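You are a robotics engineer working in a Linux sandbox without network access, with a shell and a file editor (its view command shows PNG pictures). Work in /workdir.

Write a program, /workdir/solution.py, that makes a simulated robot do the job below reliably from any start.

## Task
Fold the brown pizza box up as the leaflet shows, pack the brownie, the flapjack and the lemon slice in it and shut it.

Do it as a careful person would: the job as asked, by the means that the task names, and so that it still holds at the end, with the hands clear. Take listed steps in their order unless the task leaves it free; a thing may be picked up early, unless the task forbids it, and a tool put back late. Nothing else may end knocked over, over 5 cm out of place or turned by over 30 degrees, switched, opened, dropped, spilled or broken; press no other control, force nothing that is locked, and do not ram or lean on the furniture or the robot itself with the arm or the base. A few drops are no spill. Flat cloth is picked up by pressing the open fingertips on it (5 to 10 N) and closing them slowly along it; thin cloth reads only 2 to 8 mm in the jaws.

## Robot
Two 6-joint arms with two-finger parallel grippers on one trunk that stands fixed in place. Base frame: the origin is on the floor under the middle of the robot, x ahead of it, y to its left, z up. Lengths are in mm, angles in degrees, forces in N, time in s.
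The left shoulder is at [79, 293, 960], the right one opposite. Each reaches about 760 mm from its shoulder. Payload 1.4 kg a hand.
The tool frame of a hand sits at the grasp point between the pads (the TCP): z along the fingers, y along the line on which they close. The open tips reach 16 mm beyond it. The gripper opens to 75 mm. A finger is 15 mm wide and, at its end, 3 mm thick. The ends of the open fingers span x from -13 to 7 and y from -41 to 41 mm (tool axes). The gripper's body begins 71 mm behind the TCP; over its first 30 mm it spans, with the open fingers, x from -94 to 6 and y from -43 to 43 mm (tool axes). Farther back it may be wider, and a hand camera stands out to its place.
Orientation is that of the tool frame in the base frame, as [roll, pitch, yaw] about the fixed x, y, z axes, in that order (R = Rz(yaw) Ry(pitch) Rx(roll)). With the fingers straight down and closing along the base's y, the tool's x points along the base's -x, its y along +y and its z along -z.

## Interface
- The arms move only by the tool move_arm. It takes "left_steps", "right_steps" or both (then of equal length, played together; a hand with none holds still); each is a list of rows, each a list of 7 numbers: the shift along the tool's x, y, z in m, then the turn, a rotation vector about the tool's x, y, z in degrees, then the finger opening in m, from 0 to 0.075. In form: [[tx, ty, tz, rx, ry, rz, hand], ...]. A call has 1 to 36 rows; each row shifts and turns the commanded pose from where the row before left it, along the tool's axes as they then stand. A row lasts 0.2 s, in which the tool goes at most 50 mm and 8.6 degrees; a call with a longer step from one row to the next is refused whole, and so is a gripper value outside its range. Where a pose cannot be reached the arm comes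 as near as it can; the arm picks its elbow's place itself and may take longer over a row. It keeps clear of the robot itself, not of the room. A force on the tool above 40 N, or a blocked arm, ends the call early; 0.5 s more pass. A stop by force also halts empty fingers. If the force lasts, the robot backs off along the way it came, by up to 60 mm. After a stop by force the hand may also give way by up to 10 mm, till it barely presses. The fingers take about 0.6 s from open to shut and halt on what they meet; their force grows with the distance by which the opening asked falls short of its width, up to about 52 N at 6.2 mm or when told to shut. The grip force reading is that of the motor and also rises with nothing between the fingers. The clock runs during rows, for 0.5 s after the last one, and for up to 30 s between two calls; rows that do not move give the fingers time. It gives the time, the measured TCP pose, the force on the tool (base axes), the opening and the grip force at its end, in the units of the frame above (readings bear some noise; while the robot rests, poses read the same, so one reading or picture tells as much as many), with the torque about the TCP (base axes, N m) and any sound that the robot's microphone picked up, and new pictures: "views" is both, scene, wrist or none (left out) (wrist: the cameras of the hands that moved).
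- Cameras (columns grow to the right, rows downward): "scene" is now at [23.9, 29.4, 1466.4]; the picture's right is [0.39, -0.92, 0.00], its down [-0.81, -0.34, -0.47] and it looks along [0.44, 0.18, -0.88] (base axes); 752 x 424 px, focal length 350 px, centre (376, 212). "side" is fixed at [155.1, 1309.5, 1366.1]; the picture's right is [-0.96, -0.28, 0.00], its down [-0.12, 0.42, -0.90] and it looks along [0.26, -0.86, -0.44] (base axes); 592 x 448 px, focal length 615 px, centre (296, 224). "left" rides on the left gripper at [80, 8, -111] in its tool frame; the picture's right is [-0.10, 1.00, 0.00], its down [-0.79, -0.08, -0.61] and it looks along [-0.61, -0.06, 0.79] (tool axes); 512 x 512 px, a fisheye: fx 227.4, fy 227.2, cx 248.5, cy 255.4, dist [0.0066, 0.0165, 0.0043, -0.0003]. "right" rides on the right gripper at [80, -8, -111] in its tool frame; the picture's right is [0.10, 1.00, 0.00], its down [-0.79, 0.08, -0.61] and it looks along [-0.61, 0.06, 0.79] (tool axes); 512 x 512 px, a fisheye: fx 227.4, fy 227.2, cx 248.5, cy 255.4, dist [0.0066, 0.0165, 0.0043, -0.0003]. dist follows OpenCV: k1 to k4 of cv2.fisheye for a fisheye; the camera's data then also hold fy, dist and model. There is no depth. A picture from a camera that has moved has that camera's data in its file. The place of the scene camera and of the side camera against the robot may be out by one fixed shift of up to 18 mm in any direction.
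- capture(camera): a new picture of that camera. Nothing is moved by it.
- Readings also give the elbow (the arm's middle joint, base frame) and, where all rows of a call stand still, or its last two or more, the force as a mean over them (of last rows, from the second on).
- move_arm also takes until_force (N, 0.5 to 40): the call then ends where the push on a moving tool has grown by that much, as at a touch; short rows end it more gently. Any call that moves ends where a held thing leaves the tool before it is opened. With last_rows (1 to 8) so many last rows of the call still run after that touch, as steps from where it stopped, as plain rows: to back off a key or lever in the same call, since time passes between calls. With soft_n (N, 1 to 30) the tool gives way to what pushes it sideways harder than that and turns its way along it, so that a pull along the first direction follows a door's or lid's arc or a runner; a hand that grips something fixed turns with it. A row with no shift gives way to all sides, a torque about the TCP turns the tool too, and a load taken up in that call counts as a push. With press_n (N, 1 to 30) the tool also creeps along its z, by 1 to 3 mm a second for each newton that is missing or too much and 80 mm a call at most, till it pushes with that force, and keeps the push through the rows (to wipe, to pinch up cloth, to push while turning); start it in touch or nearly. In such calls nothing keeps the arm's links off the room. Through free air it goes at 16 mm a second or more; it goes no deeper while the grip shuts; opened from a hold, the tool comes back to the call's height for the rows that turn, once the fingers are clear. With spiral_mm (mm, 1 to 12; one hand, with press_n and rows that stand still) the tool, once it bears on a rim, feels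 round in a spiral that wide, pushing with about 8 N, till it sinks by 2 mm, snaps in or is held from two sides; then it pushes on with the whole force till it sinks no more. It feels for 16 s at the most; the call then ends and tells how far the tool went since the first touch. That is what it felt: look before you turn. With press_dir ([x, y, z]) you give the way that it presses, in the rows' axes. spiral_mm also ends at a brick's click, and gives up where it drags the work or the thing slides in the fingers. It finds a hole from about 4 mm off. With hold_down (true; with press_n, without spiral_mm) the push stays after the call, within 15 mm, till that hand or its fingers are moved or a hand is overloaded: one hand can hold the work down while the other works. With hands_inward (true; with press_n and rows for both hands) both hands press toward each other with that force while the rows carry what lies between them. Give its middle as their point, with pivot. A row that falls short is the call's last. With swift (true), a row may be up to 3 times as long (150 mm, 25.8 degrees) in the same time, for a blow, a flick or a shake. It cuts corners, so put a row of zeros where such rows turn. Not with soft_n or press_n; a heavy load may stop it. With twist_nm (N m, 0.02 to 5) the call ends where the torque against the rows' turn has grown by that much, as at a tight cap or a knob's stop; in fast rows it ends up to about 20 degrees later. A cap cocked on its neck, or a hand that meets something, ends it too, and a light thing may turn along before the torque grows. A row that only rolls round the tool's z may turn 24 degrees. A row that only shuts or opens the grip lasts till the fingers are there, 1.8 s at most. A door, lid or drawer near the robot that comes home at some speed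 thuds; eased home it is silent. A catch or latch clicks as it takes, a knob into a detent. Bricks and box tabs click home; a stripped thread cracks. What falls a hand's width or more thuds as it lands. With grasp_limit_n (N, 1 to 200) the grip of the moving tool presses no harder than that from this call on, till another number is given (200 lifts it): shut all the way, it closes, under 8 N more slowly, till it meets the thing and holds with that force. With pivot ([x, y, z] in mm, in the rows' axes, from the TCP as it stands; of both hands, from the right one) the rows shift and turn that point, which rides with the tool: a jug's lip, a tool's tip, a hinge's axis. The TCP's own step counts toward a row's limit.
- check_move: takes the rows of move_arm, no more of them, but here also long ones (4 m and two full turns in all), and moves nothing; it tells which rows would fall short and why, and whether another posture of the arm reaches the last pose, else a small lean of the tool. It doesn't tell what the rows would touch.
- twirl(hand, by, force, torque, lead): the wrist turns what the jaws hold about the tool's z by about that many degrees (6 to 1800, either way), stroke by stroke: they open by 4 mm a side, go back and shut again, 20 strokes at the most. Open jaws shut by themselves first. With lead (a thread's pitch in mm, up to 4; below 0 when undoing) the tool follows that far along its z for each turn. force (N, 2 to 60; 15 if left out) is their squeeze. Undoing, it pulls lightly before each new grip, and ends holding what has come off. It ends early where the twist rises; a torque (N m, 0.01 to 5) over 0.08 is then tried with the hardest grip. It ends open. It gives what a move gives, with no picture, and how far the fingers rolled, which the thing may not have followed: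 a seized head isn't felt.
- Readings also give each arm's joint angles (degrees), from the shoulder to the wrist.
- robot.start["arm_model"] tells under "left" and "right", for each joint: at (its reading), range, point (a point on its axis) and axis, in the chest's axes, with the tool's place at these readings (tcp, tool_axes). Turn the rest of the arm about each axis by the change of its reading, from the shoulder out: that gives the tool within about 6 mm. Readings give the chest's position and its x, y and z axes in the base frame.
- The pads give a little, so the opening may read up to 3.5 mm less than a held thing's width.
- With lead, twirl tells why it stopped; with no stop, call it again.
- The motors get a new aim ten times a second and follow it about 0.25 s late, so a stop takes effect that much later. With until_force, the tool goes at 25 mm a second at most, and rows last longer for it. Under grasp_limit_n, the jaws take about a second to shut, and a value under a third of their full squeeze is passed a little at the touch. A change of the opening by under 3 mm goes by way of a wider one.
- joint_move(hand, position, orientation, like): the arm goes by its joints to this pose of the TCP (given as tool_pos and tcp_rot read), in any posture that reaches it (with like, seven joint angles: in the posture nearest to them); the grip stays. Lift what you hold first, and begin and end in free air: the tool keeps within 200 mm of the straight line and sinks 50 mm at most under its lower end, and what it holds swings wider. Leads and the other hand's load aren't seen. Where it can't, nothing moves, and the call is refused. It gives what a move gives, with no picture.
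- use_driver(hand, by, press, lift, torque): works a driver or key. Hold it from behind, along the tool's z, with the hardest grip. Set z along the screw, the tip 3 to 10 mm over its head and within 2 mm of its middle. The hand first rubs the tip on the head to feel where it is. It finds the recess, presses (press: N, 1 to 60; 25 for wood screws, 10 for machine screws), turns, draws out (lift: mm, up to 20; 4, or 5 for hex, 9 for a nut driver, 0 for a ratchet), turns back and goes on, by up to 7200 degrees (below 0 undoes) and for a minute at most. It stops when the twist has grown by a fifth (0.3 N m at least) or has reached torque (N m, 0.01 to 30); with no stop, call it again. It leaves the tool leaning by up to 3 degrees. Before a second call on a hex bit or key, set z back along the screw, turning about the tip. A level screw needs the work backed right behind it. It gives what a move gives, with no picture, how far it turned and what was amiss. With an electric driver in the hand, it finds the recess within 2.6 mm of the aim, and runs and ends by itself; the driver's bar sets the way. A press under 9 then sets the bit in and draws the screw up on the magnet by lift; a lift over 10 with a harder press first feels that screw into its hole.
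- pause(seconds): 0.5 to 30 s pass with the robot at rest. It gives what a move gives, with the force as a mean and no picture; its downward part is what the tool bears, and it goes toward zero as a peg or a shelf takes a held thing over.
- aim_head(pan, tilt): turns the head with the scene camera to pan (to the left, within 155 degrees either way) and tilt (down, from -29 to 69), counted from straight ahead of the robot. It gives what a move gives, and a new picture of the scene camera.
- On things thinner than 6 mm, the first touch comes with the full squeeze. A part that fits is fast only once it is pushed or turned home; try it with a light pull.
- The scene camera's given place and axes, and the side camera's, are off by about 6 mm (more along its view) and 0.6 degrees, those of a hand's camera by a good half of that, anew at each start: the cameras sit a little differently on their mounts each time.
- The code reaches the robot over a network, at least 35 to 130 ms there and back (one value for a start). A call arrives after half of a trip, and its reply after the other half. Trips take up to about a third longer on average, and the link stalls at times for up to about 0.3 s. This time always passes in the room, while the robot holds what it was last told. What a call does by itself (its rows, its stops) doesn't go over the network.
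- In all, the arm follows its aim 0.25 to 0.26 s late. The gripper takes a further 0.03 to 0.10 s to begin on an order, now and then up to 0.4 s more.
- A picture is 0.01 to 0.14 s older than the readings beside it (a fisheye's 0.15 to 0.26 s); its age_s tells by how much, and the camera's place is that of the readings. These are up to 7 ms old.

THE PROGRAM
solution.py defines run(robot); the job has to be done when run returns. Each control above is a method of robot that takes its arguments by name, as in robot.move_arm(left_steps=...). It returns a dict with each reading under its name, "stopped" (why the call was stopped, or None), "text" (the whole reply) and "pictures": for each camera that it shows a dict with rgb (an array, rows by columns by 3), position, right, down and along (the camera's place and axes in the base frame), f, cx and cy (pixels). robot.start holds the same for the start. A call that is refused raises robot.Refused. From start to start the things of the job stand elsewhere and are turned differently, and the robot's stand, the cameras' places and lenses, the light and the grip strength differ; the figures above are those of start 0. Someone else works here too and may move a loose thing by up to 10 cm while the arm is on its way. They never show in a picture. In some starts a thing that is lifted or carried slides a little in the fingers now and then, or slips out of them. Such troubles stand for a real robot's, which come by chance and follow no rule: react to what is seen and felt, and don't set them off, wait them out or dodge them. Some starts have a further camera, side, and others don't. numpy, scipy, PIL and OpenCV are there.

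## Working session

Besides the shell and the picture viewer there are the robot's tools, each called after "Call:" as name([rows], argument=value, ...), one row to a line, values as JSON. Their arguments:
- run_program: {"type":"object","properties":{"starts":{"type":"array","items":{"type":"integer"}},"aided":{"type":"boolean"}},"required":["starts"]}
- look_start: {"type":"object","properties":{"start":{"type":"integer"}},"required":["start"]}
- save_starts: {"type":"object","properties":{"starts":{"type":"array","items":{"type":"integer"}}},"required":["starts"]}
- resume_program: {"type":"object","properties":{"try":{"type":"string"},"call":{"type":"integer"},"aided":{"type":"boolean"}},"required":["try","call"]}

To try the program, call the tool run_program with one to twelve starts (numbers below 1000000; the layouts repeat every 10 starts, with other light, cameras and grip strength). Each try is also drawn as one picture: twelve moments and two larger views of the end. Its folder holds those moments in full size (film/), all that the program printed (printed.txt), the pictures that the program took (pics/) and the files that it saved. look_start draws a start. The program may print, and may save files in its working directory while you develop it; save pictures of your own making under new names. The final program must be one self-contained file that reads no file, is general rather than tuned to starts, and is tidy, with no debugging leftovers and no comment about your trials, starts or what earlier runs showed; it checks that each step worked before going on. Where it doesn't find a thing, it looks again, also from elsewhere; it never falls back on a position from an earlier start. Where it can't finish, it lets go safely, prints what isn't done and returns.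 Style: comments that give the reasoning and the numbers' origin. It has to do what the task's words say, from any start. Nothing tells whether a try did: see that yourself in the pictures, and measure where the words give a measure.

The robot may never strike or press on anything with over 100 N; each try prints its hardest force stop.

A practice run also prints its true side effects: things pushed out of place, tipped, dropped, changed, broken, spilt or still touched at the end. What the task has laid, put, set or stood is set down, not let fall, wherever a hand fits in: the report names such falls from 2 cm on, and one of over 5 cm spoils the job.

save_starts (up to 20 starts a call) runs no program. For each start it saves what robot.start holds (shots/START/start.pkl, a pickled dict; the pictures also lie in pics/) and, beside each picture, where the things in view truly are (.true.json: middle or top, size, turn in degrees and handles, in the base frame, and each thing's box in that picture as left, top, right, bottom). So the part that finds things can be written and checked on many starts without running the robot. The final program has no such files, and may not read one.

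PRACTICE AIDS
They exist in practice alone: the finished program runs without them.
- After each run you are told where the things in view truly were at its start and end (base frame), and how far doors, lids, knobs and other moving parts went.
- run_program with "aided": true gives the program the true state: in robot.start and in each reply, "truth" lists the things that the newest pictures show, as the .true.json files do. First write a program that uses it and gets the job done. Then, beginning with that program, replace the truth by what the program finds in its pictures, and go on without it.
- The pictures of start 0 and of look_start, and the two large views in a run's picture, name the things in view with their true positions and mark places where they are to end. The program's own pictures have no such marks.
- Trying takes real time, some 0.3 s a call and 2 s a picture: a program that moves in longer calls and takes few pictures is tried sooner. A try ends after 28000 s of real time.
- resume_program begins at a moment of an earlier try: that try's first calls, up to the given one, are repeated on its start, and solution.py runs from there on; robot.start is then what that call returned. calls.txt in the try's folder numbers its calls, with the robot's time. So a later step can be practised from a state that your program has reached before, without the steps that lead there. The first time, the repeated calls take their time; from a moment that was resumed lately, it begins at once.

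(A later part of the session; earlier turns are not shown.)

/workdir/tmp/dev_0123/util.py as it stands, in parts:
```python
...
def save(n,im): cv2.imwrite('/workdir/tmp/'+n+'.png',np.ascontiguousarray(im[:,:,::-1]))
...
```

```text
truly, parts that move: brown pizza box left side turns from 90 (shut) to 0 (open) degrees: 0 at the start, 0 to 143 on the way, 89.5 at the end; brown pizza box left back ear turns from 90 (shut) to 0 (open) degrees: 0 at the start, -18.7 to 153.3 on the way, 89.6 at the end; brown pizza box left front ear turns from 90 (shut) to 0 (open) degrees: -0 at the start, -18.7 to 152.8 on the way, 89.6 at the end; brown pizza box back wall turns from 90 (shut) to 0 (open) degrees: -0 at the start, -1.5 to 90.5 on the way, 89.1 at the end; brown pizza box left lid wing turns from 90 (shut) to 0 (open) degrees: 0 at the start, -0.2 to 150.7 on the way, 89.2 at the end; brown pizza box front wall turns from 90 (shut) to 0 (open) degrees: -0 at the start, -0.1 to 90.4 on the way, 89.6 at the end; brown pizza box wall top turns from 90 (shut) to 0 (open) degrees: -0 at the start, -0.3 to 96.4 on the way, 78.8 at the end; brown pizza box lid turns from 90 (shut) to 0 (open) degrees: 0 at the start, -1.2 to 93 on the way, 93 at the end
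locking the front wall: the finger slipped off the inner wall
The box is folded, packed and shut.

start 411: the program ran to its end; ended at 1033 s after 458 calls; force stops 0; side effects: none; picture: runs/090_start411/film.png
truly, at the start (base frame, mm): brown pizza box middle [496.0, 136.0, 741.0], turned 2.0 degrees; brownie middle [418.0, -224.0, 750.0], turned 92.0 degrees; brown pizza box inside top [496.0, 138.0, 743.0], turned 2.0 degrees; flapjack middle [545.0, -189.0, 750.0], turned 36.0 degrees; lemon slice middle [711.0, -198.0, 750.0], turned 18.0 degrees; brown pizza box left front ear middle [381.0, 10.0, 741.0], turned to -0.0 degrees (shut 90.0, open 0.0); brown pizza box left side middle [378.0, 132.0, 741.0], turned to 0.0 degrees (shut 90.0, open 0.0); brown pizza box left back ear middle [374.0, 255.0, 741.0], turned to 0.0 degrees (shut 90.0, open 0.0); brown pizza box front wall middle [499.0, 13.0, 741.0], turned to -0.0 degrees (shut 90.0, open 0.0); brown pizza box wall top middle [500.0, -17.0, 741.0], turned to -0.0 degrees (shut 90.0, open 0.0); brown pizza box inner wall middle [501.0, -47.0, 741.0], turned to -0.0 degrees (shut 90.0, open 0.0); brown pizza box back wall middle [492.0, 259.0, 741.0], turned to -0.0 degrees (shut 90.0, open 0.0); brown pizza box left lid wing middle [381.0, 377.0, 741.0], turned to 0.0 degrees (shut 90.0, open 0.0); brown pizza box right front ear middle [617.0, 17.0, 741.0], turned to -0.0 degrees (shut 90.0, open 0.0); brown pizza box right side middle [614.0, 139.0, 741.0], turned to 0.0 degrees (shut 90.0, open 0.0); brown pizza box lid middle [489.0, 377.0, 741.0], turned to 0.0 degrees (shut 90.0, open 0.0)
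truly, at the end (base frame, mm): brown pizza box middle [445.0, 90.0, 741.0], turned 6.0 degrees; brownie middle [436.0, 150.0, 753.0], turned 0.0 degrees; brown pizza box inside top [444.0, 91.0, 743.0], turned 6.0 degrees; flapjack middle [431.0, 106.0, 753.0], turned 4.0 degrees; lemon slice middle [439.0, 50.0, 753.0], turned 6.0 degrees; brown pizza box left back ear middle [373.0, 174.0, 768.0], turned to 93.0 degrees (shut 90.0, open 0.0); brown pizza box back wall middle [435.0, 186.0, 768.0], turned to 89.6 degrees (shut 90.0, open 0.0); brown pizza box right back ear middle [497.0, 189.0, 768.0], turned to 89.6 degrees (shut 90.0, open 0.0); brown pizza box lid middle [444.0, 95.0, 791.0], turned to 92.5 degrees (shut 90.0, open 0.0); brown pizza box left lid wing middle [358.0, 83.0, 770.0], turned to 89.6 degrees (shut 90.0, open 0.0); brown pizza box left side middle [354.0, 80.0, 768.0], turned to 89.6 degrees (shut 90.0, open 0.0); brown pizza box right lid wing middle [531.0, 101.0, 770.0], turned to 89.0 degrees (shut 90.0, open 0.0); brown pizza box right side middle [536.0, 99.0, 768.0], turned to 89.5 degrees (shut 90.0, open 0.0); brown pizza box wall top middle [454.0, -3.0, 795.0], turned to 79.9 degrees (shut 90.0, open 0.0); brown pizza box left front ear middle [392.0, -10.0, 768.0], turned to 89.6 degrees (shut 90.0, open 0.0); brown pizza box lid flap middle [454.0, 4.0, 766.0], turned to 87.7 degrees (shut 90.0, open 0.0)
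truly, parts that move: brown pizza box left front ear turns from 90 (shut) to 0 (open) degrees: -0 at the start, -11.2 to 147.1 on the way, 89.6 at the end; brown pizza box left side turns from 90 (shut) to 0 (open) degrees: 0 at the start, 0 to 140.1 on the way, 89.6 at the end; brown pizza box left back ear turns from 90 (shut) to 0 (open) degrees: 0 at the start, -11.2 to 160.9 on the way, 93 at the end; brown pizza box front wall turns from 90 (shut) to 0 (open) degrees: -0 at the start, -0.1 to 90.9 on the way, 89.6 at the end; brown pizza box wall top turns from 90 (shut) to 0 (open) degrees: -0 at the start, -0.5 to 96.9 on the way, 79.9 at the end; brown pizza box inner wall turns from 90 (shut) to 0 (open) degrees: -0 at the start, -0 to 109 on the way, 99.2 at the end; brown pizza box back wall turns from 90 (shut) to 0 (open) degrees: -0 at the start, -2.4 to 90.5 on the way, 89.6 at the end; brown pizza box left lid wing turns from 90 (shut) to 0 (open) degrees: 0 at the start, -0.1 to 151.5 on the way, 89.6 at the end
The box is folded, packed and shut.
```

```bash
cd /workdir; cmp solution.py solution_090.py && echo same; ls runs/090_start408 runs/090_start408/film; ls runs/090_start408/pics | tail -14; tail -32 runs/090_start408/calls.txt | tr '\n' ';'; cat dev/g_lid.py
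```

```text
same
runs/090_start408:
calls.txt
film
film.png
pics
printed.txt
solution.py

runs/090_start408/film:
00_0s.png
01_37s.png
02_75s.png
03_110s.png
04_174s.png
05_270s.png
06_428s.png
07_562s.png
08_698s.png
09_816s.png
10_964s.png
11_1122s.png
484_right.json
484_right.png
488_right.json
488_right.png
499_right.json
499_right.png
508_right.json
508_right.png
511_right.json
511_right.png
523_left.json
523_left.png
556_left.json
556_left.png
470 1056.2 s move_arm;471 1059.0 s move_arm;472 1061.9 s move_arm;473 1063.9 s move_arm;474 1065.3 s move_arm;475 1066.3 s move_arm;476 1068.7 s move_arm;477 1069.9 s move_arm;478 1071.1 s move_arm;479 1072.3 s move_arm;480 1073.9 s move_arm;481 1077.9 s move_arm;482 1079.6 s move_arm;483 1080.9 s move_arm;484 1082.1 s move_arm;485 1083.9 s move_arm;486 1085.7 s move_arm;487 1087.4 s move_arm;488 1088.4 s move_arm;489 1089.6 s move_arm;490 1091.3 s move_arm;491 1092.5 s move_arm;492 1093.7 s move_arm;493 1094.7 s move_arm;494 1097.8 s move_arm;495 1100.0 s move_arm;496 1110.6 s pause;497 1112.2 s move_arm;498 1115.6 s move_arm;499 1119.2 s move_arm;500 1121.6 s move_arm;501 1121.7 s capture;

# ---------------------------------------------------------------- the lid

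class Lidder(Folder):
    """Raises the lid, folds its edges and shuts it. The left hand does the folding, while the right one holds the box
    by its front wall and turns it as needed."""
    holding = False      # whether the right hand has the front wall in its jaws
    rock = 0.0           # how far that hand has tipped it; the box itself sags back by up to 4 degrees

    def take_wall(self, z=18.5):
        """The right hand takes hold of the box, unless it has it already."""
        if not self.holding:
            self.grip_wall(z)
            self.holding = True

    def leave_wall(self):
        """The right hand lets go of the box and rises out of it."""
        p, R = self.arms['right'].aim
        self.release('right', Way(p, R, 35))
        self.move(right=Way(p + 70 * UP, R))
        self.holding = False

    def put_down(self):
        """A box that is held tipped is set level before it is let go."""
        level = self.carried(self.box.place, 0, speed=5) if self.holding and self.rock else None
        self.holding, self.rock, self.box = False, 0.0, self.box and self.box.moved(rock=0.0)
        if level:
            self.move(right=level)
        super().put_down()

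    def carried(self, place, rock, **more):
        """The right hand's pose once it has taken the box to a place."""
        (p, R), now, then = self.arms['right'].aim, self.box.moved(rock=self.rock), self.box.moved(place, rock=rock)
        return Way(then.at(*now.local(p)), then.R @ now.R.T @ R, **more)

    def carry(self, *place, rock=0.0):
        """Slides the box by its front wall, and rocks it forward to bring the lid higher."""
        box = self.box
        n = int(max(box.distance(place) / 12, abs(rock - self.rock) / 2)) + 2
        self.move(right=[self.carried(x[:3], x[3]) for x in np.linspace((*box.place, self.rock), (*place, rock), n)[1:]])
        self.box, self.rock = box.moved(place, rock=rock), rock
        if self.arms['right'].opening < 5:
            self.holding = False
            raise Failed('the box slipped out of the fingers')

    def high_way(self, x, y, gap=75):
        """The left hand above the half-raised lid."""
        p = vec(x, y, 1030)
        return Way(p, hand_axes('left', p, 32), gap, free=True)

    def look_at_lid(self, *unsure):
        """Sees the lid from the side, with the left hand's camera. If less than two thirds of the outline
        fit, the back wall may have sunk: all its angles are tried, and then other places to look from."""
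        def fits():
            for x, y in ((330, 290), (350, 340), (330, 230)):
                self.move(left=self.high_way(x, y), rest=2)
                view = self.hand_view('left')
                yield self.fit_box([view], unsure)
                if not {'back', 'lid'} & set(unsure):
                    yield self.fit_box([view], ('back', *unsure))
        boxes = []
        for box in filter(None, fits()):
            boxes.append(box)
            if box.sure > 2 / 3:
                break
        if not boxes:
            raise Failed('the lid is not where it was')
        self.box = max(boxes, key=lambda box: box.sure)
        versus(self, 'lid')   #D

    def behind_lid(self, back, lid, reach, off=0.0, force=0.0, **more):
        """The left fingers on the lid's outer face, so far from its crease. While the lid is low,
        its edge rides on their sloping back."""
        box, slope = self.box, back + lid
        under = FACE + np.interp(slope, (10, 50, 85), (19, 9, 2)) + off
        p, P = box.moved(back=back, lid=lid).point('lid', 0, 149.5 + reach, -under)
        R = fold_axes(box, 'back', np.interp(slope, (40, 90, 160), (-45, -38, -45)), -1, np.interp(reach, (160, 200), (-15, -25)))
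        return Way(p, R, 0, push=force * P[:, 2], **more)

    def flap_way(self, box, flap, along, out=0.0, gap=None, fold=0.0, twist=0.0, **more):
        """The left fingers on the lid's flap from its free edge, or `out` mm short of that. They end 20 mm
        from its crease: any nearer, the inner one would wedge against the lid once the flap is folded."""
        C, A, O, N = crease(box, 'flap', along)
        d = turn(A * flap) @ O
        return Way(C + (20 + out) * d, frame(-d, -A) @ turn((0, -29, 0)), gap, push=fold * (N + O / 2), twist=twist * A, **more)

    def raise_lid(self):
        """A push on the lid's edge would bend the lid's own crease as soon as the back wall's. So the fingers
        pinch the flap and keep it bent back by 10 degrees, which takes that much load off the lid's crease."""
        box = self.box
        back, lid, flap, rock = (box.angles[n] for n in ('back', 'lid', 'flap', 'rock'))
        self.pinch('left', lambda t, *a, **more: self.flap_way(box, t, -30, *a, **more), [flap + 10], flap + 10)

        def way(t, lid, flap=-10.0, rock=0.0, **more):
            return self.flap_way(box.moved(back=t, lid=lid, rock=rock), flap, -30, **more)
        # The box comes level again while the wall rises its first 40 degrees; the lid gives 8 degrees under the load.
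        shares = np.linspace(0, 1, 17)[1:]
        self.move(left=[way(back + (50 - back) * k, lid + (8 - lid) * load, flap + 10 - (flap + 20) * load, rock * (1 - k),
                            fold=1.6 * load, twist=-0.2 * load) for k, load in zip(shares, np.minimum(4 * shares, 1))],
                  right=[self.carried(box.place, self.rock * (1 - k)) for k in shares], rest=0)
        self.rock = box.angles['rock'] = 0.0
        fingers(self, 'left', 'half up'); where(self, 'left'); show(self, '', 'left', True)   #D
        self.move(left=[way(t, 8, fold=1.7, twist=-0.2) for t in np.linspace(50, 90, 13)[1:]]
                  + [way(90, 18, fold=2.2, twist=-0.2, speed=10)])
        fingers(self, 'left', 'lid up'); where(self, 'left'); show(self, '', 'scene', True)   #D
        self.call('pause', seconds=15)      # the ears stop the wall at 90 degrees, so only time can set its crease
        self.move(left=[way(t, t / 9, -t / 18) for t in range(85, 34, -5)])
        self.release('left', way(36, 3, 0, gap=38))
        self.move(left=way(36, 3, 0, out=50))

    def slope(self):
        """The lid's angle to the floor: 0 lying open, 180 shut."""
        return self.box.angles['back'] + self.box.angles['lid']

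    def lid_stands(self):
        """Let go, the upright wall springs back to 30 or 40 degrees. From under 15, a push would only bend the lid."""
        return self.box.angles['back'] > 15 and self.slope() > 30

    def raise_back(self):
        """Leaflet step 6."""
        unsure = ('back', 'flap') if self.box.angles['flap'] > 10 else ('back',)

        def step():
            self.take_wall()
            # Rocked by 18 degrees, the flat lid ends 14 cm above the table, where the left hand gets round it.
            self.carry(430, 52, 8, rock=np.clip(18 - self.slope() / 2, 0, 18))
            self.look_at_lid()
            self.raise_lid()
            self.box.angles.update(back=36, lid=3, flap=0)
        self.insist('raising the back wall', self.lid_stands, step, lambda: self.look_at_lid(*unsure))
        mark(self, 'J')   #D

    def bend(self, way, come, first, until, rests):
        """Pinches a flap of the lid, turns it well past its place and holds it there till the crease has set."""
        self.pinch('left', way, come, first)
        self.move(left=[way(t, twist=0.25) for t in np.linspace(first, until, 17)[1:]])
        fingers(self, 'left', 'over'); show(self, '', 'left')   #D
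        if self.arms['left'].opening < 0.6:
            raise Failed('the card slipped out of the fingers')
        self.call('pause', seconds=8)
        self.move(left=[way(t) for t in np.linspace(until, rests, 8)[1:]])
        self.release('left', way(rests, gap=38))
        self.move(left=way(rests, 50))

    def fold_wing(self, name, slope, come):
        """Folds a wing, with the box rocked till the lid has the `slope` at which the left hand reaches it. The hand
        comes round the wing by way of the angles `come`."""
        self.take_wall()
        self.carry(440, 30, 45, rock=np.clip(slope - self.slope(), 0, 18))
        self.look_at_lid()
        box, first = self.box, self.box.angles[name]

        def way(t, out=0.0, gap=None, twist=0.0, **more):
            C, A, O, _ = crease(box, name, 51)
            along = box.point('lid', 0, 0)[1][:, 1]
            d = turn(A * t) @ O
            R = frame(-along * cosd(22) - d * sind(22), -d)
            return Way(C + 33 * d - out * R[:, 2], R, gap, twist=twist * A, **more)
        self.bend(way, [t for t in come if t > first] + [first], first, 153, 90)
        box.angles[name] = 89

    def turn_to_flap(self, *unsure):
        """Turns the flap toward the left hand, whose camera then sees the near wing as well."""
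        self.take_wall()
        self.carry(435, 95, -12, rock=np.clip(47 - self.slope(), 0, 10))
        self.look_at_lid(*unsure)

    def fold_flap(self):
        """Folds the lid's flap. The back wall gives 10 degrees under the push, and the hand follows it."""
        self.turn_to_flap()
        box, first = self.box, self.box.angles['flap'] + 10

        def way(t, *a, **more):
            if not a and deep: a = (-15,)   #D
            return self.flap_way(box.moved(back=box.angles['back'] - np.interp(t, (50, 110), (0, 10))), t, -20, *a, **more)
        deep = induced(self, 'deep')   #D
        self.bend(way, [first], first, 130, 70)      # any farther, and the hand would meet the lid
        box.angles['flap'] = 68

    def fold_lid_edges(self):
        """Leaflet step 7. Should the back wall sink meanwhile, it is raised again first."""
        # For each: the angle that it springs back to, how it is folded, and the look that checks on it.
        for name, rests, fold, look in (('wing+', 89, lambda: self.fold_wing('wing+', 47, ()), self.look_at_lid),
                                        ('wing-', 89, lambda: self.fold_wing('wing-', 56, (75, 50, 25)), self.turn_to_flap),
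                                        ('flap', 68, self.fold_flap, self.look_at_lid)):
            def folded():
                return self.box.angles[name] > rests - 16

            def step():
                self.raise_back()
                if not folded():
                    fold()
            self.insist("folding the lid's " + name[:4], lambda: folded() and self.lid_stands(), step, lambda: look(name))
            self.box.angles[name] = rests      # surer than the picture, which shows it nearly edge-on
            mark(self, name)   #D

    def stop_way(self, tilt, z, gap, off=0.0):
        """The right hand with its outer finger against the front wall, or so far `off` it."""
        box = self.box
        R = fold_axes(box, 'back', tilt, -1, -18)
        return Way(box.at(-10, -98 - off, z) + gap / 2 * turn(box.R[:, 0] * tilt) @ box.R[:, 1], R, gap)

    def lower_lid(self):
        """The left fingers get behind the lid and push it up and over, to 35 degrees short of shut."""
        box, stop, Y = self.box, self.stop_way, self.box.R[:, 1]

        def behind(state, **more):
            return self.behind_lid(*state, np.interp(sum(state), (95, 125), (158, 95)), **more)
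        start = vec(box.angles['back'], box.angles['lid'])
        # The lid's crease gives a sixth of what the wall's does.
        # Beyond a slope of 112 degrees the flap would meet the right hand.
        half = start + vec(1, 1 / 6) * min(90 - start[0], (112 - start.sum()) * 6 / 7)
        first = behind(start, off=25)
        self.move(left=[self.high_way(*(first.p + 50 * Y)[:2], 0), Way(first.p + 45 * Y + 35 * UP, first.R, free=True), first])
        self.move(left=[behind(state, force=min((state[0] - start[0]) / 10, 1.7)) for state in np.linspace(start, half, 10)])
        where(self, 'left', 'up'); show(self, '', 'right', True)   #D
        # The right hand turns out of the lid's way about its outer finger, which stays as a stop.
        self.holding = False
        self.move(right=[stop(0, 27, 30), stop(5, 42, 36), stop(25, 44, 36), stop(48, 44, 36)])
        self.move(left=[behind(state, force=2.0) for state in np.linspace(half, (90, 55), 7)[1:]])
        where(self, 'left', 'half'); show(self, '', 'right', True); mark(self, 'N'); induce(self, 'half')   #D

    def tuck(self):
        """The flap would land on the front wall, so the right fingers bend it under and lead it in."""
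        box, stop = self.box, self.stop_way
        X, Y = box.R[:, 0], box.R[:, 1]
        right = self.arms['right']

        def astride(lid, flap, **more):
            """The right fingers astride the lid's front edge: one on the lid, one on the flap."""
            now = box.moved(back=90, lid=lid, flap=flap)
            upper = now.point('lid', 0, 333 - 30, -FACE - 1)[0]
            lower = now.point('flap', 0, 333 + 34, -FACE - 1)[0]
            return Way((upper + lower) / 2, frame(-np.cross(X, upper - lower), -X) @ turn((0, -22, 0)),
                       np.linalg.norm(upper - lower), **more)
        self.move(right=[stop(48, 48, 36, 20), stop(45, 70, 50, 70)])
        self.move(left=self.behind_lid(90, 60, 95, force=2.2))
        flap = box.angles['flap']
        w = astride(63, flap)
        self.move(right=[Way(w.p - 45 * w.R[:, 2] - 40 * Y, w.R, w.gap), Way(w.p - 30 * w.R[:, 2], w.R)])
        self.settle('right', within=2)
        self.hand_view('right')   #D
        self.move(right=astride(63, flap, speed=8, push=-1.2 * UP))
        fingers(self, 'right', 'astride'); show(self, '', 'scene', True)   #D
        # The right hand has the lid now. The left one goes behind the back wall, so that the box cannot slide away.
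        p, R = self.arms['left'].aim
        fence, F = box.at(0, 96.6 + FACE + 7, 25), fold_axes(box, 'back', -5, -1, -10)
        self.move(left=[Way(p + 30 * UP, R), Way(fence + 30 * Y + 70 * UP, F), Way(fence + 20 * Y, F),
                        Way(fence, F, speed=6, push=-Y)])
        where(self, 'left', 'fence'); show(self, '', 'scene', True); mark(self, 'O')   #D
        fence, push, brace = self.arms['left'].pose()[0], -1.2 * UP, -Y
        # The flap is bent under till its edge is inside the front wall, and the lid comes down after it.
        # At each step both hands' pushes are corrected by what they have missed.
        steps = [(63, t) for t in np.linspace(flap, 118, 7)[1:]]
        steps += [(63, 118), (67, 118), (71, 116), (75, 113), (78, 110), (80, 108)]
        for lid, t in steps:
            self.move(right=astride(lid, t, push=push, speed=6), left=Way(fence, F, push=brace - (push @ Y) * Y))
            LOG('   ', lid, round(t), 'push', push @ box.R, 'miss', self.miss('right') @ box.R, 'L', self.miss('left') @ box.R); show(self, '', 'right')   #D
            push = push - 0.7 * right.force_for(self.miss('right'))
            push = push * min(1, 13 / np.linalg.norm(push))
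            brace = brace - 0.5 * self.arms['left'].force_for(self.miss('left'))
        fingers(self, 'right', 'in'); mark(self, 'P')   #D
        # The lower finger steps back; the upper one pushes the lid home.
        w = astride(81, 108)
        tip = w.p + w.gap / 2 * w.R[:, 1] * np.sign(w.R[:, 1] @ Y)
        R = fold_axes(box, 'back', 15, -1, -20)
        off = 28 * R[:, 1] * np.sign(R[:, 1] @ Y)
        self.move(right=Way(tip - off, R, 56, push=-3 * UP, speed=6), left=Way(fence, F, push=-2 * Y))
        fingers(self, 'right', 'free'); show(self, '', 'right')   #D
        tip[2] = TABLE + 56
        self.move(right=[Way(tip - off, R, push=-4 * UP, speed=6), Way(tip - off, R, push=-8 * UP)])
        fingers(self, 'right', 'home'); show(self, '', 'right')   #D
        self.call('pause', seconds=10)
        self.move(left=[Way(fence + 15 * Y, F), Way(fence + 25 * Y + 100 * UP, F)])
        self.move(right=[Way(tip - off, R), Way(tip - off + 100 * UP, R, speed=10)])
        box.angles.update(back=90, lid=90, flap=90)

    def shut(self):
        """Leaflet step 8. The wings and the flap go inside the walls, whose friction then keeps the lid down."""
        def step():
            if self.slope() > 100:
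                raise Failed('the lid is stuck half shut')
            self.take_wall(27)
            self.carry(max(420, self.edge + 105), 90, 5)
            self.look_at_lid()
            self.lower_lid()
            self.tuck()
            self.park(*HANDS)

        def done():
            return self.slope() > 172 and self.box.sure > 0.75
        self.insist('shutting the lid', done, step, lambda: self.look_at_lid('lid'), 3)
```

View /workdir/runs/090_start408/film.png

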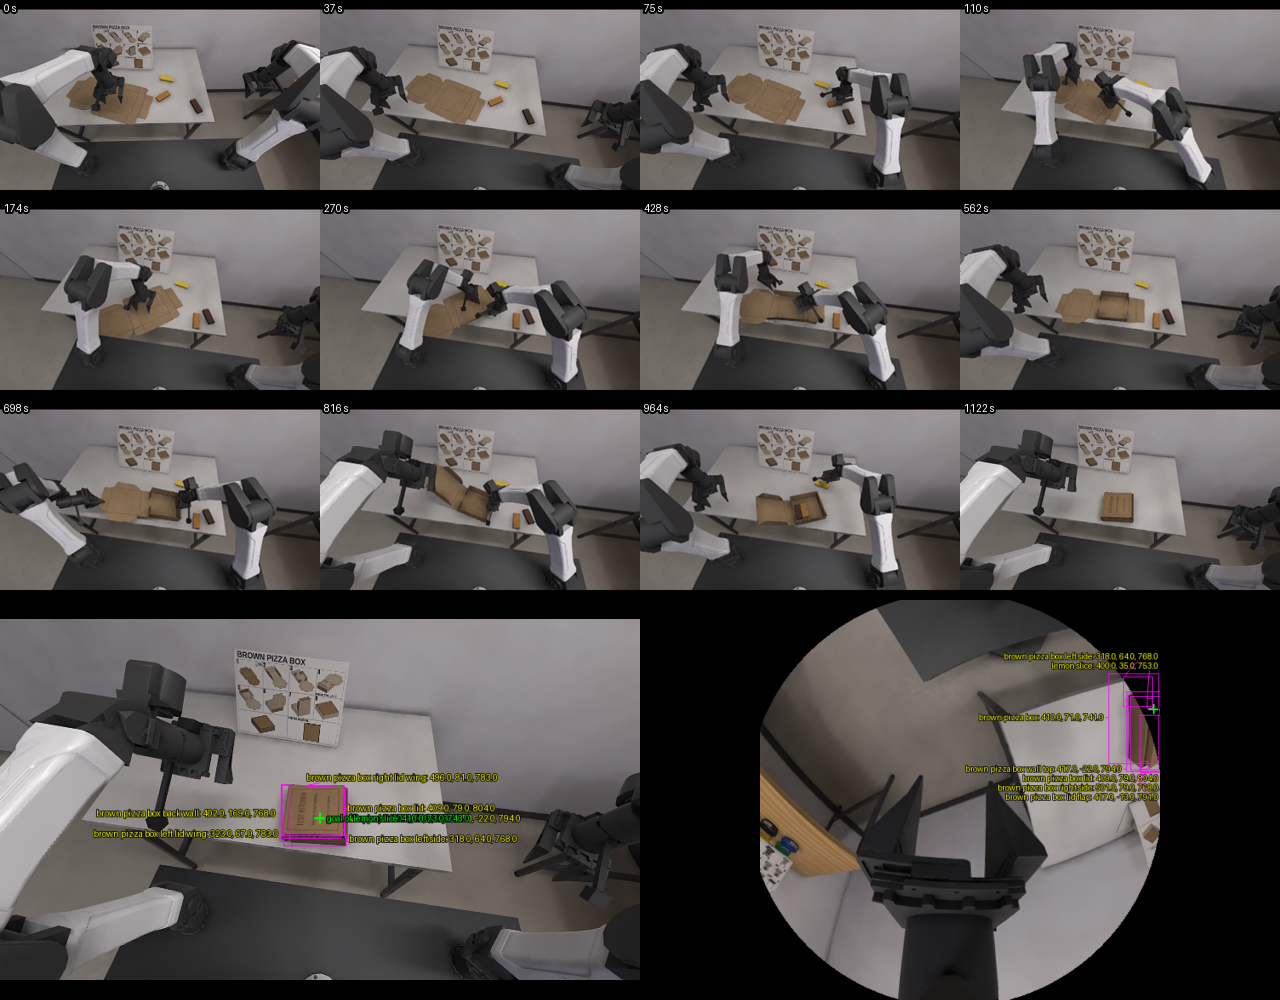

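```bash
cd /workdir; python3 - <<'E'
from PIL import Image
import glob
def last(r): return sorted(glob.glob(f'runs/{r}/pics/*_left.png'))[-1]
ims=[Image.open(p).convert('RGB') for p in (last('090_start408'), last('090_start407'))]
W=Image.new('RGB',(1024,512))
for i,m in enumerate(ims): W.paste(m,(512*i,0))
W=W.resize((1536,768),Image.LANCZOS); W.save('tmp/cmp.png')
E
sed -n 455,470p runs/090_start408/calls.txt | tr '\n' ';'; echo; cat dev/b_box.py | sed -n 1,75p
```

```text
455 1027.4 s capture;456 1031.0 s move_arm;457 1035.7 s move_arm;458 1035.8 s capture;459 1037.4 s move_arm;460 1038.6 s move_arm;461 1039.8 s move_arm;462 1041.2 s move_arm;463 1042.4 s move_arm;464 1043.6 s move_arm;465 1044.8 s move_arm;466 1046.8 s move_arm;467 1049.0 s move_arm;468 1051.6 s move_arm;469 1051.7 s capture;470 1056.2 s move_arm;


# ---------------------------------------------------------------- the box

# The blank's sizes, here and in make_panels, are measured from the box's parts and from pictures of it lying flat.
CARD = 2.9                                  # the card's thickness
FACE = CARD / 2                             # from its middle, which the model follows, to a face
BASE_W, BASE_L, WALL = 91.6, 96.6, 53.0     # half the floor's width and length, and the walls' height


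def whole(half):
    """An outline from its right half."""
    return half + [(-x, y) for x, y in half[::-1]]


def make_panels():
    """The flat blank in its own frame: x across, y from the front wall to the lid, z up from
    the card's middle. Each panel: its parent, a point on its crease, the crease's axis (a
    positive turn folds it up), and its outline, anticlockwise."""
    P = {'base': (None, (0, 0), (0, 0), whole([(91.6, -96.6), (91.6, 96.6)])),
         'front': ('base', (0, -96.6), (-1, 0), whole([(91.6, -149.6), (91.6, -96.6)])),
         'top': ('front', (0, -149.6), (-1, 0), whole([(88.5, -156.5), (88.5, -149.6)])),
         'inner': ('top', (0, -156.5), (-1, 0), whole([(34, -207.6), (34, -210.7), (68, -210.7), (68, -207.6),
                                                      (86.7, -207.6), (88.5, -156.5)])),
         'back': ('base', (0, 96.6), (1, 0), whole([(90.3, 96.6), (90.3, 149.5)])),
         'lid': ('back', (0, 149.5), (1, 0), whole([(87, 149.5), (87, 333)])),
         'flap': ('lid', (0, 333), (1, 0), whole([(82.4, 333), (70.8, 378.8)]))}
    for name, s in (('+', 1), ('-', -1)):
        def own(points):
            return [(s * x, y) for x, y in points][::s]
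        P['side' + name] = ('base', (91.6 * s, 0), (0, -s), own([(91.6, -93.1), (144.8, -93.1), (144.8, 93.1), (91.6, 93.1)]))
        P['front ear' + name] = ('side' + name, (0, -93.1), (-1, 0),
                                 own([(93.5, -153.2), (133.2, -153.2), (142.9, -133.7), (142.9, -93.1), (93.5, -93.1)]))
        P['back ear' + name] = ('side' + name, (0, 93.1), (1, 0),
                                own([(93.5, 93.1), (142.9, 93.1), (142.9, 133.7), (133.2, 153.4), (93.5, 153.4)]))
        P['wing' + name] = ('lid', (87 * s, 0), (0, -s), own([(87, 156), (99, 160.5), (111, 169), (122.5, 185),
                                                              (132.5, 205), (132.5, 310), (87, 326.8)]))
    return {n: (parent, vec(*at, 0), vec(*axis, 0), np.c_[np.array(line, float), np.zeros(len(line))])
            for n, (parent, at, axis, line) in P.items()}


PANELS = make_panels()
CREASES = [n for n in PANELS if n != 'base']


def panel_poses(angles):
    """Each panel's turn and shift from the flat blank, in the box's frame."""
    out = {'base': (np.eye(3), np.zeros(3))}
    for name in CREASES:
        parent, at, axis, _ = PANELS[name]
        R, t = out[parent]
        Q = turn(axis * angles[name])
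        out[name] = (R @ Q, R @ (at - Q @ at) + t)
    return out


def family(name):
    """The numbers of the panels that turn with a crease."""
    return [list(PANELS).index(name)] + [k for child in CREASES if PANELS[child][0] == name for k in family(child)]


class Faces:
    """A thing's flat faces, and points along their outlines with the outward direction at each."""

    def __init__(self, lines, thickness, step):
        self.lines, self.half, self.hulls = lines, thickness / 2, []
        face, at, out = [], [], []
        for k, line in enumerate(lines):
            self.hulls.append(ConvexHull(line[:, :2]).equations)
            for a, b in zip(line, np.roll(line, -1, 0)):
                length = np.linalg.norm(b - a)
                for t in np.linspace(3.5, length - 3.5, max(2, int(length / step))) if length > 12 else ():
                    face.append(k)
                    at.append(a + (b - a) * t / length)
                    out.append(np.cross(b - a, UP) / length)
```

View /workdir/tmp/cmp.png

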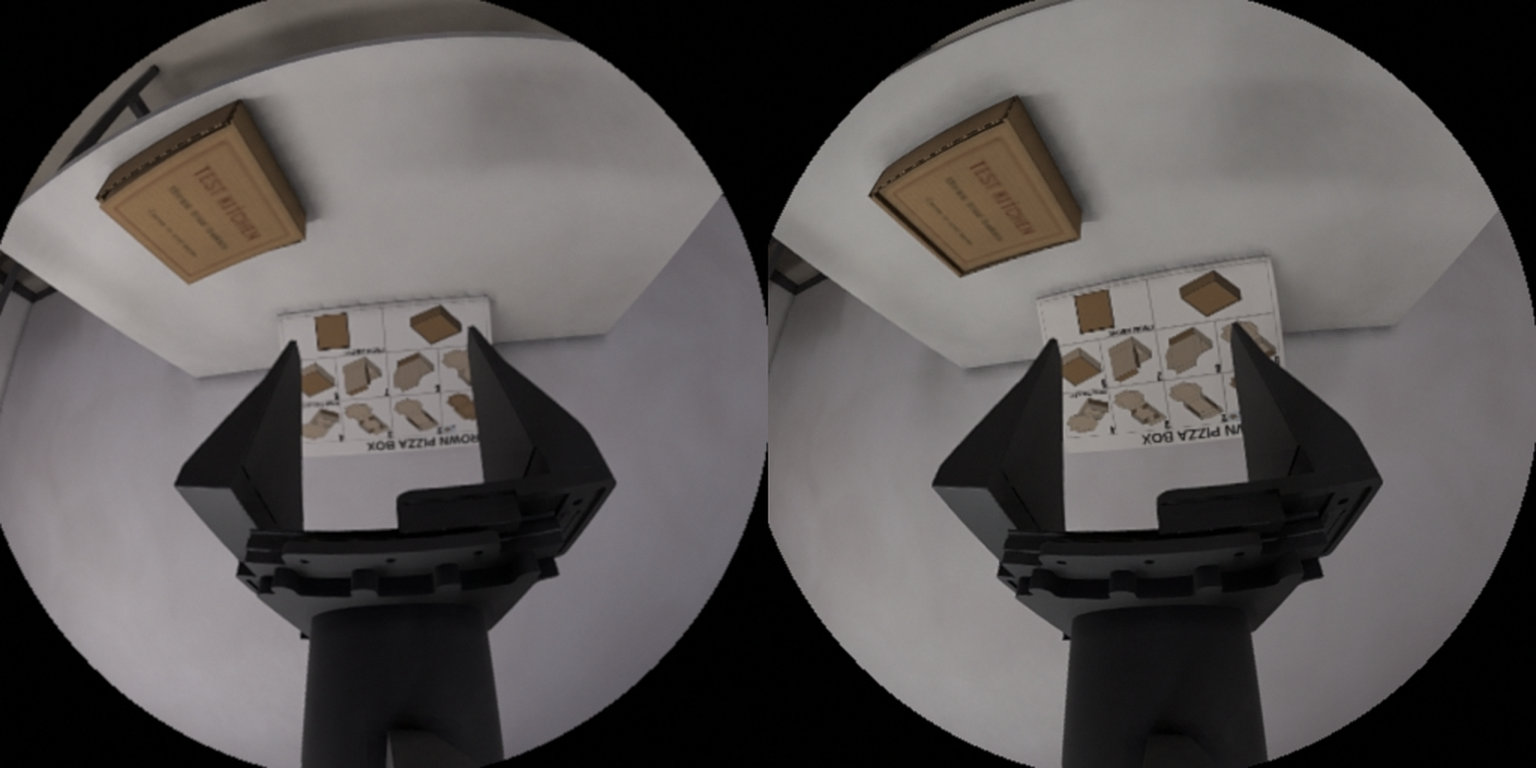

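```bash
cd /workdir; for f in runs/07[5-9]*/log.txt runs/08*/log.txt; do grep -q "MARK K10" $f && { grep -E "^V .* lid \[" $f | tail -1 | grep -oE "top [0-9/]+|inner [0-9/]+|back [0-9/]+|lid [0-9]+/[0-9]*" | tr '\n' ' '; grep -E " (home|free) grip" $f | tail -2 | sed -E 's/.*(home|free) grip.*tips (.*) F (.*)/\1 \2 F\3/' | tr -s ' ' | tr '\n' ' '; echo; }; done | tail -48 | cut -c1-200
```

```text
top 80/82 inner 100/ back 90/90 lid 89/92 free [ -2.6 -107.2 58.7] [ -2.6 -53.1 73.3] F[-3.4 -2.3 0.8] home [ -5.3 -110. 35.2] [ -5.3 -55.7 49.2] F[-1.3 -0.5 9.4] 
top 80/83 inner 100/ back 95/88 lid 84/94 free [ -9.7 -115.8 51.2] [ -9.2 -60.9 64.2] F[-3.8 -2.1 1.4] home [ -12.1 -116.2 33.7] [-12. -61.3 46.7] F[-2.6 -3.4 13.8] 
top 80/84 inner 100/ back 92/89 lid 87/93 free [ -3.4 -109.5 56.9] [ -3.6 -55. 71.2] F[-3.5 -1.8 1.5] home [ -6.5 -112.9 35.2] [ -6.7 -58.2 48.9] F[-1.2 -1.7 12.5] 
top 80/81 inner 100/ back 98/88 lid 82/94 free [ -3.4 -109.5 57. ] [ -3.2 -54.9 71. ] F[-3.7 -2.2 1. ] home [ -10.2 -114.1 35.8] [ -9.9 -59.4 49.2] F[-2.7 -3.7 14.2] 
top 80/84 inner 100/ back 97/89 lid 82/93 free [ -4.8 -110. 56.8] [ -4.8 -55.8 70.5] F[-3.6 -1.7 1.3] home [ -11.9 -113.7 36.3] [-11.7 -59.5 49.7] F[ 0.2 -1.6 13.8] 
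top 80/80 inner 100/ back 92/89 lid 87/93 free [ -6.8 -112.8 54. ] [ -6.6 -58.7 67.3] F[-2.3 -1.7 2.2] home [ -8.4 -114.4 35.8] [ -8.3 -60.1 48.9] F[-1.1 -2.2 12.7] 
top 80/83 inner 100/ back 97/90 lid 82/92 free [ -4.4 -110.9 57.3] [ -4.4 -56.8 71.2] F[-3.3 -3.6 1.7] home [ -8.5 -114.1 35.6] [ -8.2 -59.8 48.7] F[-0.6 -2. 11. ] 
top 80/78 inner 100/101 back 92/90 lid 87/92 free [ -4.9 -103. 57.9] [ -5.4 -48.7 72.2] F[-3.8 -2.5 1.5] home [ -10.7 -107. 35.1] [-11.3 -52.5 48.6] F[-2.4 -1.4 12.3] 
top 80/79 inner 100/ back 100/90 lid 79/92 free [ -3.5 -107.4 58.2] [ -3.6 -53.3 72.8] F[-4.3 -2.7 0.9] home [ -6.4 -110.4 35.4] [ -6.5 -56. 49.2] F[ 0.3 0.3 11.4] 
top 80/81 inner 100/ back 95/89 lid 83/93 free [ -4.1 -109.3 59.6] [ -4.2 -55.1 73.4] F[-5.6 -2.5 1.3] home [ -8.2 -112.7 36.2] [ -8.3 -58.4 49.4] F[-2.1 -1.7 10.9] 
top 80/80 inner 100/ back 96/88 lid 83/94 free [ -8. -109.3 53.4] [ -8.1 -55.2 66.9] F[-4.5 -2.1 1.1] home [ -9.5 -110.2 35. ] [ -9.6 -56. 48.6] F[-0.2 -0.8 14. ] 
top 80/81 inner 100/ back 92/90 lid 87/92 free [ -6.2 -108.8 57.4] [ -6.2 -54.6 71.2] F[-3.6 -2.7 1.9] home [ -9. -111.6 36. ] [ -9. -57.2 49.4] F[-0.8 -1.8 11.8] 
top 80/82 inner 100/ back 95/89 lid 83/93 free [ -4.2 -109. 57.2] [ -4.1 -55.2 71.1] F[-3.8 -2.7 1.2] home [ -12.5 -115. 34.4] [-12.1 -60.9 47.3] F[-1.3 -0.9 12.2] 
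top 80/80 inner 100/ back 95/89 lid 84/93 free [ -2.8 -108.7 58.3] [ -2.9 -54.3 72.7] F[-4.6 -3.2 0.5] home [ -6.4 -112.1 35.7] [ -6.6 -57.6 49.3] F[ 0.4 -0.6 12. ] 
top 80/84 inner 100/ back 97/89 lid 82/93 free [ -3.6 -110. 57.6] [ -3.6 -55. 71.3] F[-4.2 -2.2 1.4] home [ -6.3 -112.8 36.9] [ -6.5 -57.9 50.1] F[-0.8 -2.5 12.2] 
top 80/81 inner 100/ back 89/90 lid 89/92 free [ -4.1 -107.7 58.7] [ -4.2 -52.9 73.2] F[-3.8 -1.9 2.2] home [ -10. -111. 35.1] [ -9.9 -56. 48.9] F[-2.5 -2.1 11.1] 
top 80/80 inner 100/ back 93/90 lid 87/92 free [ -4.1 -108.7 57.4] [ -4. -54.3 71.8] F[-5.2 -2.4 1.8] home [ -6.3 -110.6 35.1] [ -6.2 -56.2 48.9] F[-0.8 -0. 10.2] 
top 80/81 inner 100/ back 94/90 lid 84/92 free [ -2.1 -107.6 58.5] [ -2.1 -53.5 72.9] F[-3.8 -1.8 1.1] home [ -4. -110.6 34.3] [ -3.9 -56.4 48.3] F[ 0.2 -0.9 10.6] 
top 80/83 inner 100/ back 97/90 lid 82/92 free [ -3. -107.8 61.2] [ -3. -53.5 75.7] F[-4. -1.8 1.4] home [ -6.6 -111.6 35.4] [ -6.5 -57.1 48.9] F[ 0.2 -0.9 8.9] 
top 80/79 inner 100/ back 96/89 lid 83/93 free [ -3.7 -106.9 58.8] [ -4. -53. 73.6] F[-3.5 -2.4 1.2] home [ -6.3 -110.6 35.9] [ -6.3 -56.4 49.5] F[ 0.4 -1.6 10.8] 
top 80/81 inner 100/ back 94/89 lid 84/93 free [ -5.4 -108.6 54.6] [ -5. -54.3 68.4] F[-4.1 -1.8 1.4] home [ -13.2 -113.7 33.3] [-13.1 -59.2 46.6] F[-1. -2.3 15.2] 
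top 80/81 inner 100/98 back 98/89 lid 82/93 free [ -2.6 -107.4 58.5] [ -2.8 -53. 72.7] F[-2.8 -0.8 1.4] home [ -6.5 -110.6 35.1] [ -6.7 -55.9 48.7] F[-1.2 -1.1 10.5] 
top 80/81 inner 100/98 back 71/ lid 105/28 free [ -7.5 -114.6 54.9] [ -7.4 -60.3 67.9] F[-3.8 -3.4 0.5] home [ -22.8 -126.7 12.3] [-22. -72.2 22.6] F[1.2 1.2 3.1] 
top 80/81 inner 100/ back 91/88 lid 89/94 free [ -5.9 -107.6 54.9] [ -5.7 -53.4 69.3] F[-4.6 -2.9 1.1] home [ -9.9 -111.2 34.8] [ -9.6 -56.8 48.4] F[-0.4 -1. 13.3] 
top 80/80 inner 100/ back 94/90 lid 84/92 free [ -4.9 -108.8 57.8] [ -4.8 -54.9 71.9] F[-4.1 -3.9 1.3] home [ -7.4 -111.4 34.2] [ -7.2 -57.3 47.5] F[-0.8 -0.7 8.4] 
top 80/81 inner 100/ back 96/89 lid 82/93 free [ -1.8 -107.2 59.9] [ -1.6 -53.2 74.4] F[-4.5 -1.7 1.2] home [ -6.7 -111.7 35.7] [ -6.4 -57.7 49.3] F[-2.9 -2.6 12.1] 
top 80/84 inner 100/ back 98/89 lid 82/93 free [ -1.7 -107.4 59.8] [ -1.6 -53.4 74.2] F[-3.6 -2.4 1.1] home [ -5.8 -112.9 36. ] [ -5.4 -58.6 49.4] F[-0.7 -2.1 12. ] 
top 80/80 inner 100/ back 92/89 lid 87/93 free [ -7. -109.7 56.3] [ -7.4 -55.1 70. ] F[-3.1 -2.4 1.9] home [ -10.2 -112.8 35.6] [-10.6 -58.1 48.8] F[ 0. -1.5 11.9] 
top 871/80 inner 159/ back 85/89 lid 94/93 free [ -3.9 -109.4 57.1] [ -3.9 -55. 71.2] F[-3.1 -1.7 0.9] home [ -5.4 -110.8 34.7] [ -5.6 -56.7 48.5] F[ 0.4 -2.3 13.1] 
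top 80/79 inner 100/ back 94/89 lid 85/93 free [ -4.3 -107.1 55.2] [ -4.2 -52.7 69.7] F[-3.8 -2.8 0.7] home [ -9.1 -111.8 34.9] [ -9. -57.5 48.7] F[-2.3 -2.1 14.3] 
top 80/81 inner 100/ back 95/90 lid 85/92 free [ -4.1 -108.7 56.3] [ -4.2 -54.3 70.5] F[-5.1 -2.4 2. ] home [ -6.1 -111.4 35.4] [ -6. -56.4 49.1] F[-2. -1.4 9.9] 
top 80/79 inner 100/ back 97/89 lid 82/93 free [ -5.8 -110.6 55.9] [ -5.3 -56.2 69.8] F[-4.1 -2.4 0.5] home [ -9.8 -113.5 35.4] [ -9.4 -59.1 48.9] F[-2. -1.6 13.5] 
top 80/80 inner 100/ back 96/90 lid 82/92 free [ -3.8 -107.3 58.4] [ -4. -53.3 73.2] F[-3.7 -2.6 1.6] home [ -7.7 -111.2 34.5] [ -7.9 -57.1 48.6] F[ 1.8 -0.9 13.4] 
top 80/81 inner 100/ back 96/89 lid 83/93 free [ -1.1 -108.1 57.5] [ -0.8 -54.2 71.8] F[-3.8 -2.1 2.5] home [ -3.7 -112.3 36.1] [ -3.3 -58.1 49.5] F[ 0.2 -0.9 9.7] 
top 80/84 inner 100/ back 98/89 lid 81/93 free [ -0.8 -106.2 58.4] [ -0.7 -52.5 72.8] F[-2.8 -1.4 2. ] home [ -9.7 -113.4 35.8] [ -9.4 -59.3 49.2] F[-2. -3.9 15.3] 
top 80/80 inner 100/ back 91/90 lid 88/92 free [ -6.9 -108.1 59.4] [ -6.6 -53.8 73.5] F[-2.3 -2.2 1.2] home [ -11.1 -111.5 35.1] [-10.7 -57.1 48.7] F[ 0.4 -1.2 11.5] 
top 80/79 inner 100/ back 93/89 lid 85/93 free [ 0.1 -108. 59.5] [ 0.1 -53.2 74.3] F[-4.2 -1.8 1.1] home [ -3. -111.4 35.1] [ -2.8 -56.7 48.9] F[ 1. 0.4 12.8] 
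top 80/82 inner 100/ back 100/89 lid 80/93 free [ -4.2 -107.2 57.8] [ -4. -53. 72.3] F[-3.9 -2.4 1.7] home [ -11. -112.8 34.8] [-10.7 -58.3 48.2] F[-2.1 -1.7 10.7] 
top 80/82 inner 100/ back 92/90 lid 87/92 free [ -4. -108.4 56.9] [ -3.9 -53.8 71.4] F[-4.3 -3.2 1.7] home [ -6.8 -112.1 35.5] [ -6.7 -57.3 49.1] F[-2.4 -2.4 10.7] 
top 80/81 inner 100/ back 93/90 lid 86/92 free [ -6.8 -111.2 54.2] [ -6.3 -56.3 67.9] F[-4.6 -3. 0.8] home [ -9.5 -113. 35.1] [ -9.2 -58. 48.6] F[-1.3 -2. 12.9] 
top 80/81 inner 100/ back 91/89 lid 88/93 free [ -3.5 -110.4 56.5] [ -3.3 -56. 70.4] F[-4.6 -2.3 0.3] home [ -8.9 -114.4 34.8] [ -8.5 -59.7 47.8] F[-3.7 -1.8 13.1] 
top 80/81 inner 100/ back 97/89 lid 82/93 free [ -6.1 -109.6 59.3] [ -6. -55.6 73.6] F[-2.9 -2.1 0. ] home [ -8.6 -111.2 36.9] [ -8.3 -57. 50.7] F[ 0.4 0.2 11. ] 
top 80/83 inner 100/ back 96/90 lid 83/92 free [ -3.9 -110.7 56.1] [ -3.7 -55.8 70.5] F[-4. -1.9 1.8] home [ -6.7 -113.6 33.9] [ -6.5 -58.9 47.7] F[ 0.6 -1.1 12.3] 
top 80/80 inner 100/ back 97/89 lid 82/93 free [ -2.9 -109. 59.3] [ -2.7 -55.1 73.6] F[-4. -1.6 0.2] home [ -10.9 -114.8 35.4] [-10.3 -60.8 48.5] F[-1.2 -1.8 12.1] 
top 80/80 inner 100/ back 93/89 lid 87/93 free [ -7.7 -111. 53.5] [ -7.6 -56.6 67.6] F[-4.5 -2.3 1.7] home [ -10.6 -113. 32.7] [-10.7 -58.6 46.5] F[-1.4 -1.7 14.3] 
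top 80/81 inner 100/ back 99/89 lid 80/93 free [ -4.2 -108.4 58.4] [ -4.3 -53.9 72.9] F[-4.6 -2.3 1.7] home [ -5.7 -111.1 36.1] [ -5.6 -56.4 49.9] F[ 0.9 -0.7 10.9] 
top 80/80 inner 100/ back 95/89 lid 91/93 free [ -7.4 -110.6 53.5] [ -7. -55.6 67.2] F[-5. -2.6 1.6] home [ -9.9 -112.7 34.3] [ -9.7 -57.8 47.9] F[-1.8 -1.6 13. ] 
top 80/82 inner 100/ back 91/90 lid 88/92 free [ -4.5 -108.4 59.9] [ -4.7 -54.1 74.3] F[-4.6 -1.9 1.9] home [ -8. -111.3 35.3] [ -8.1 -56.8 49. ] F[ 1.3 -0.6 12.9] 
```

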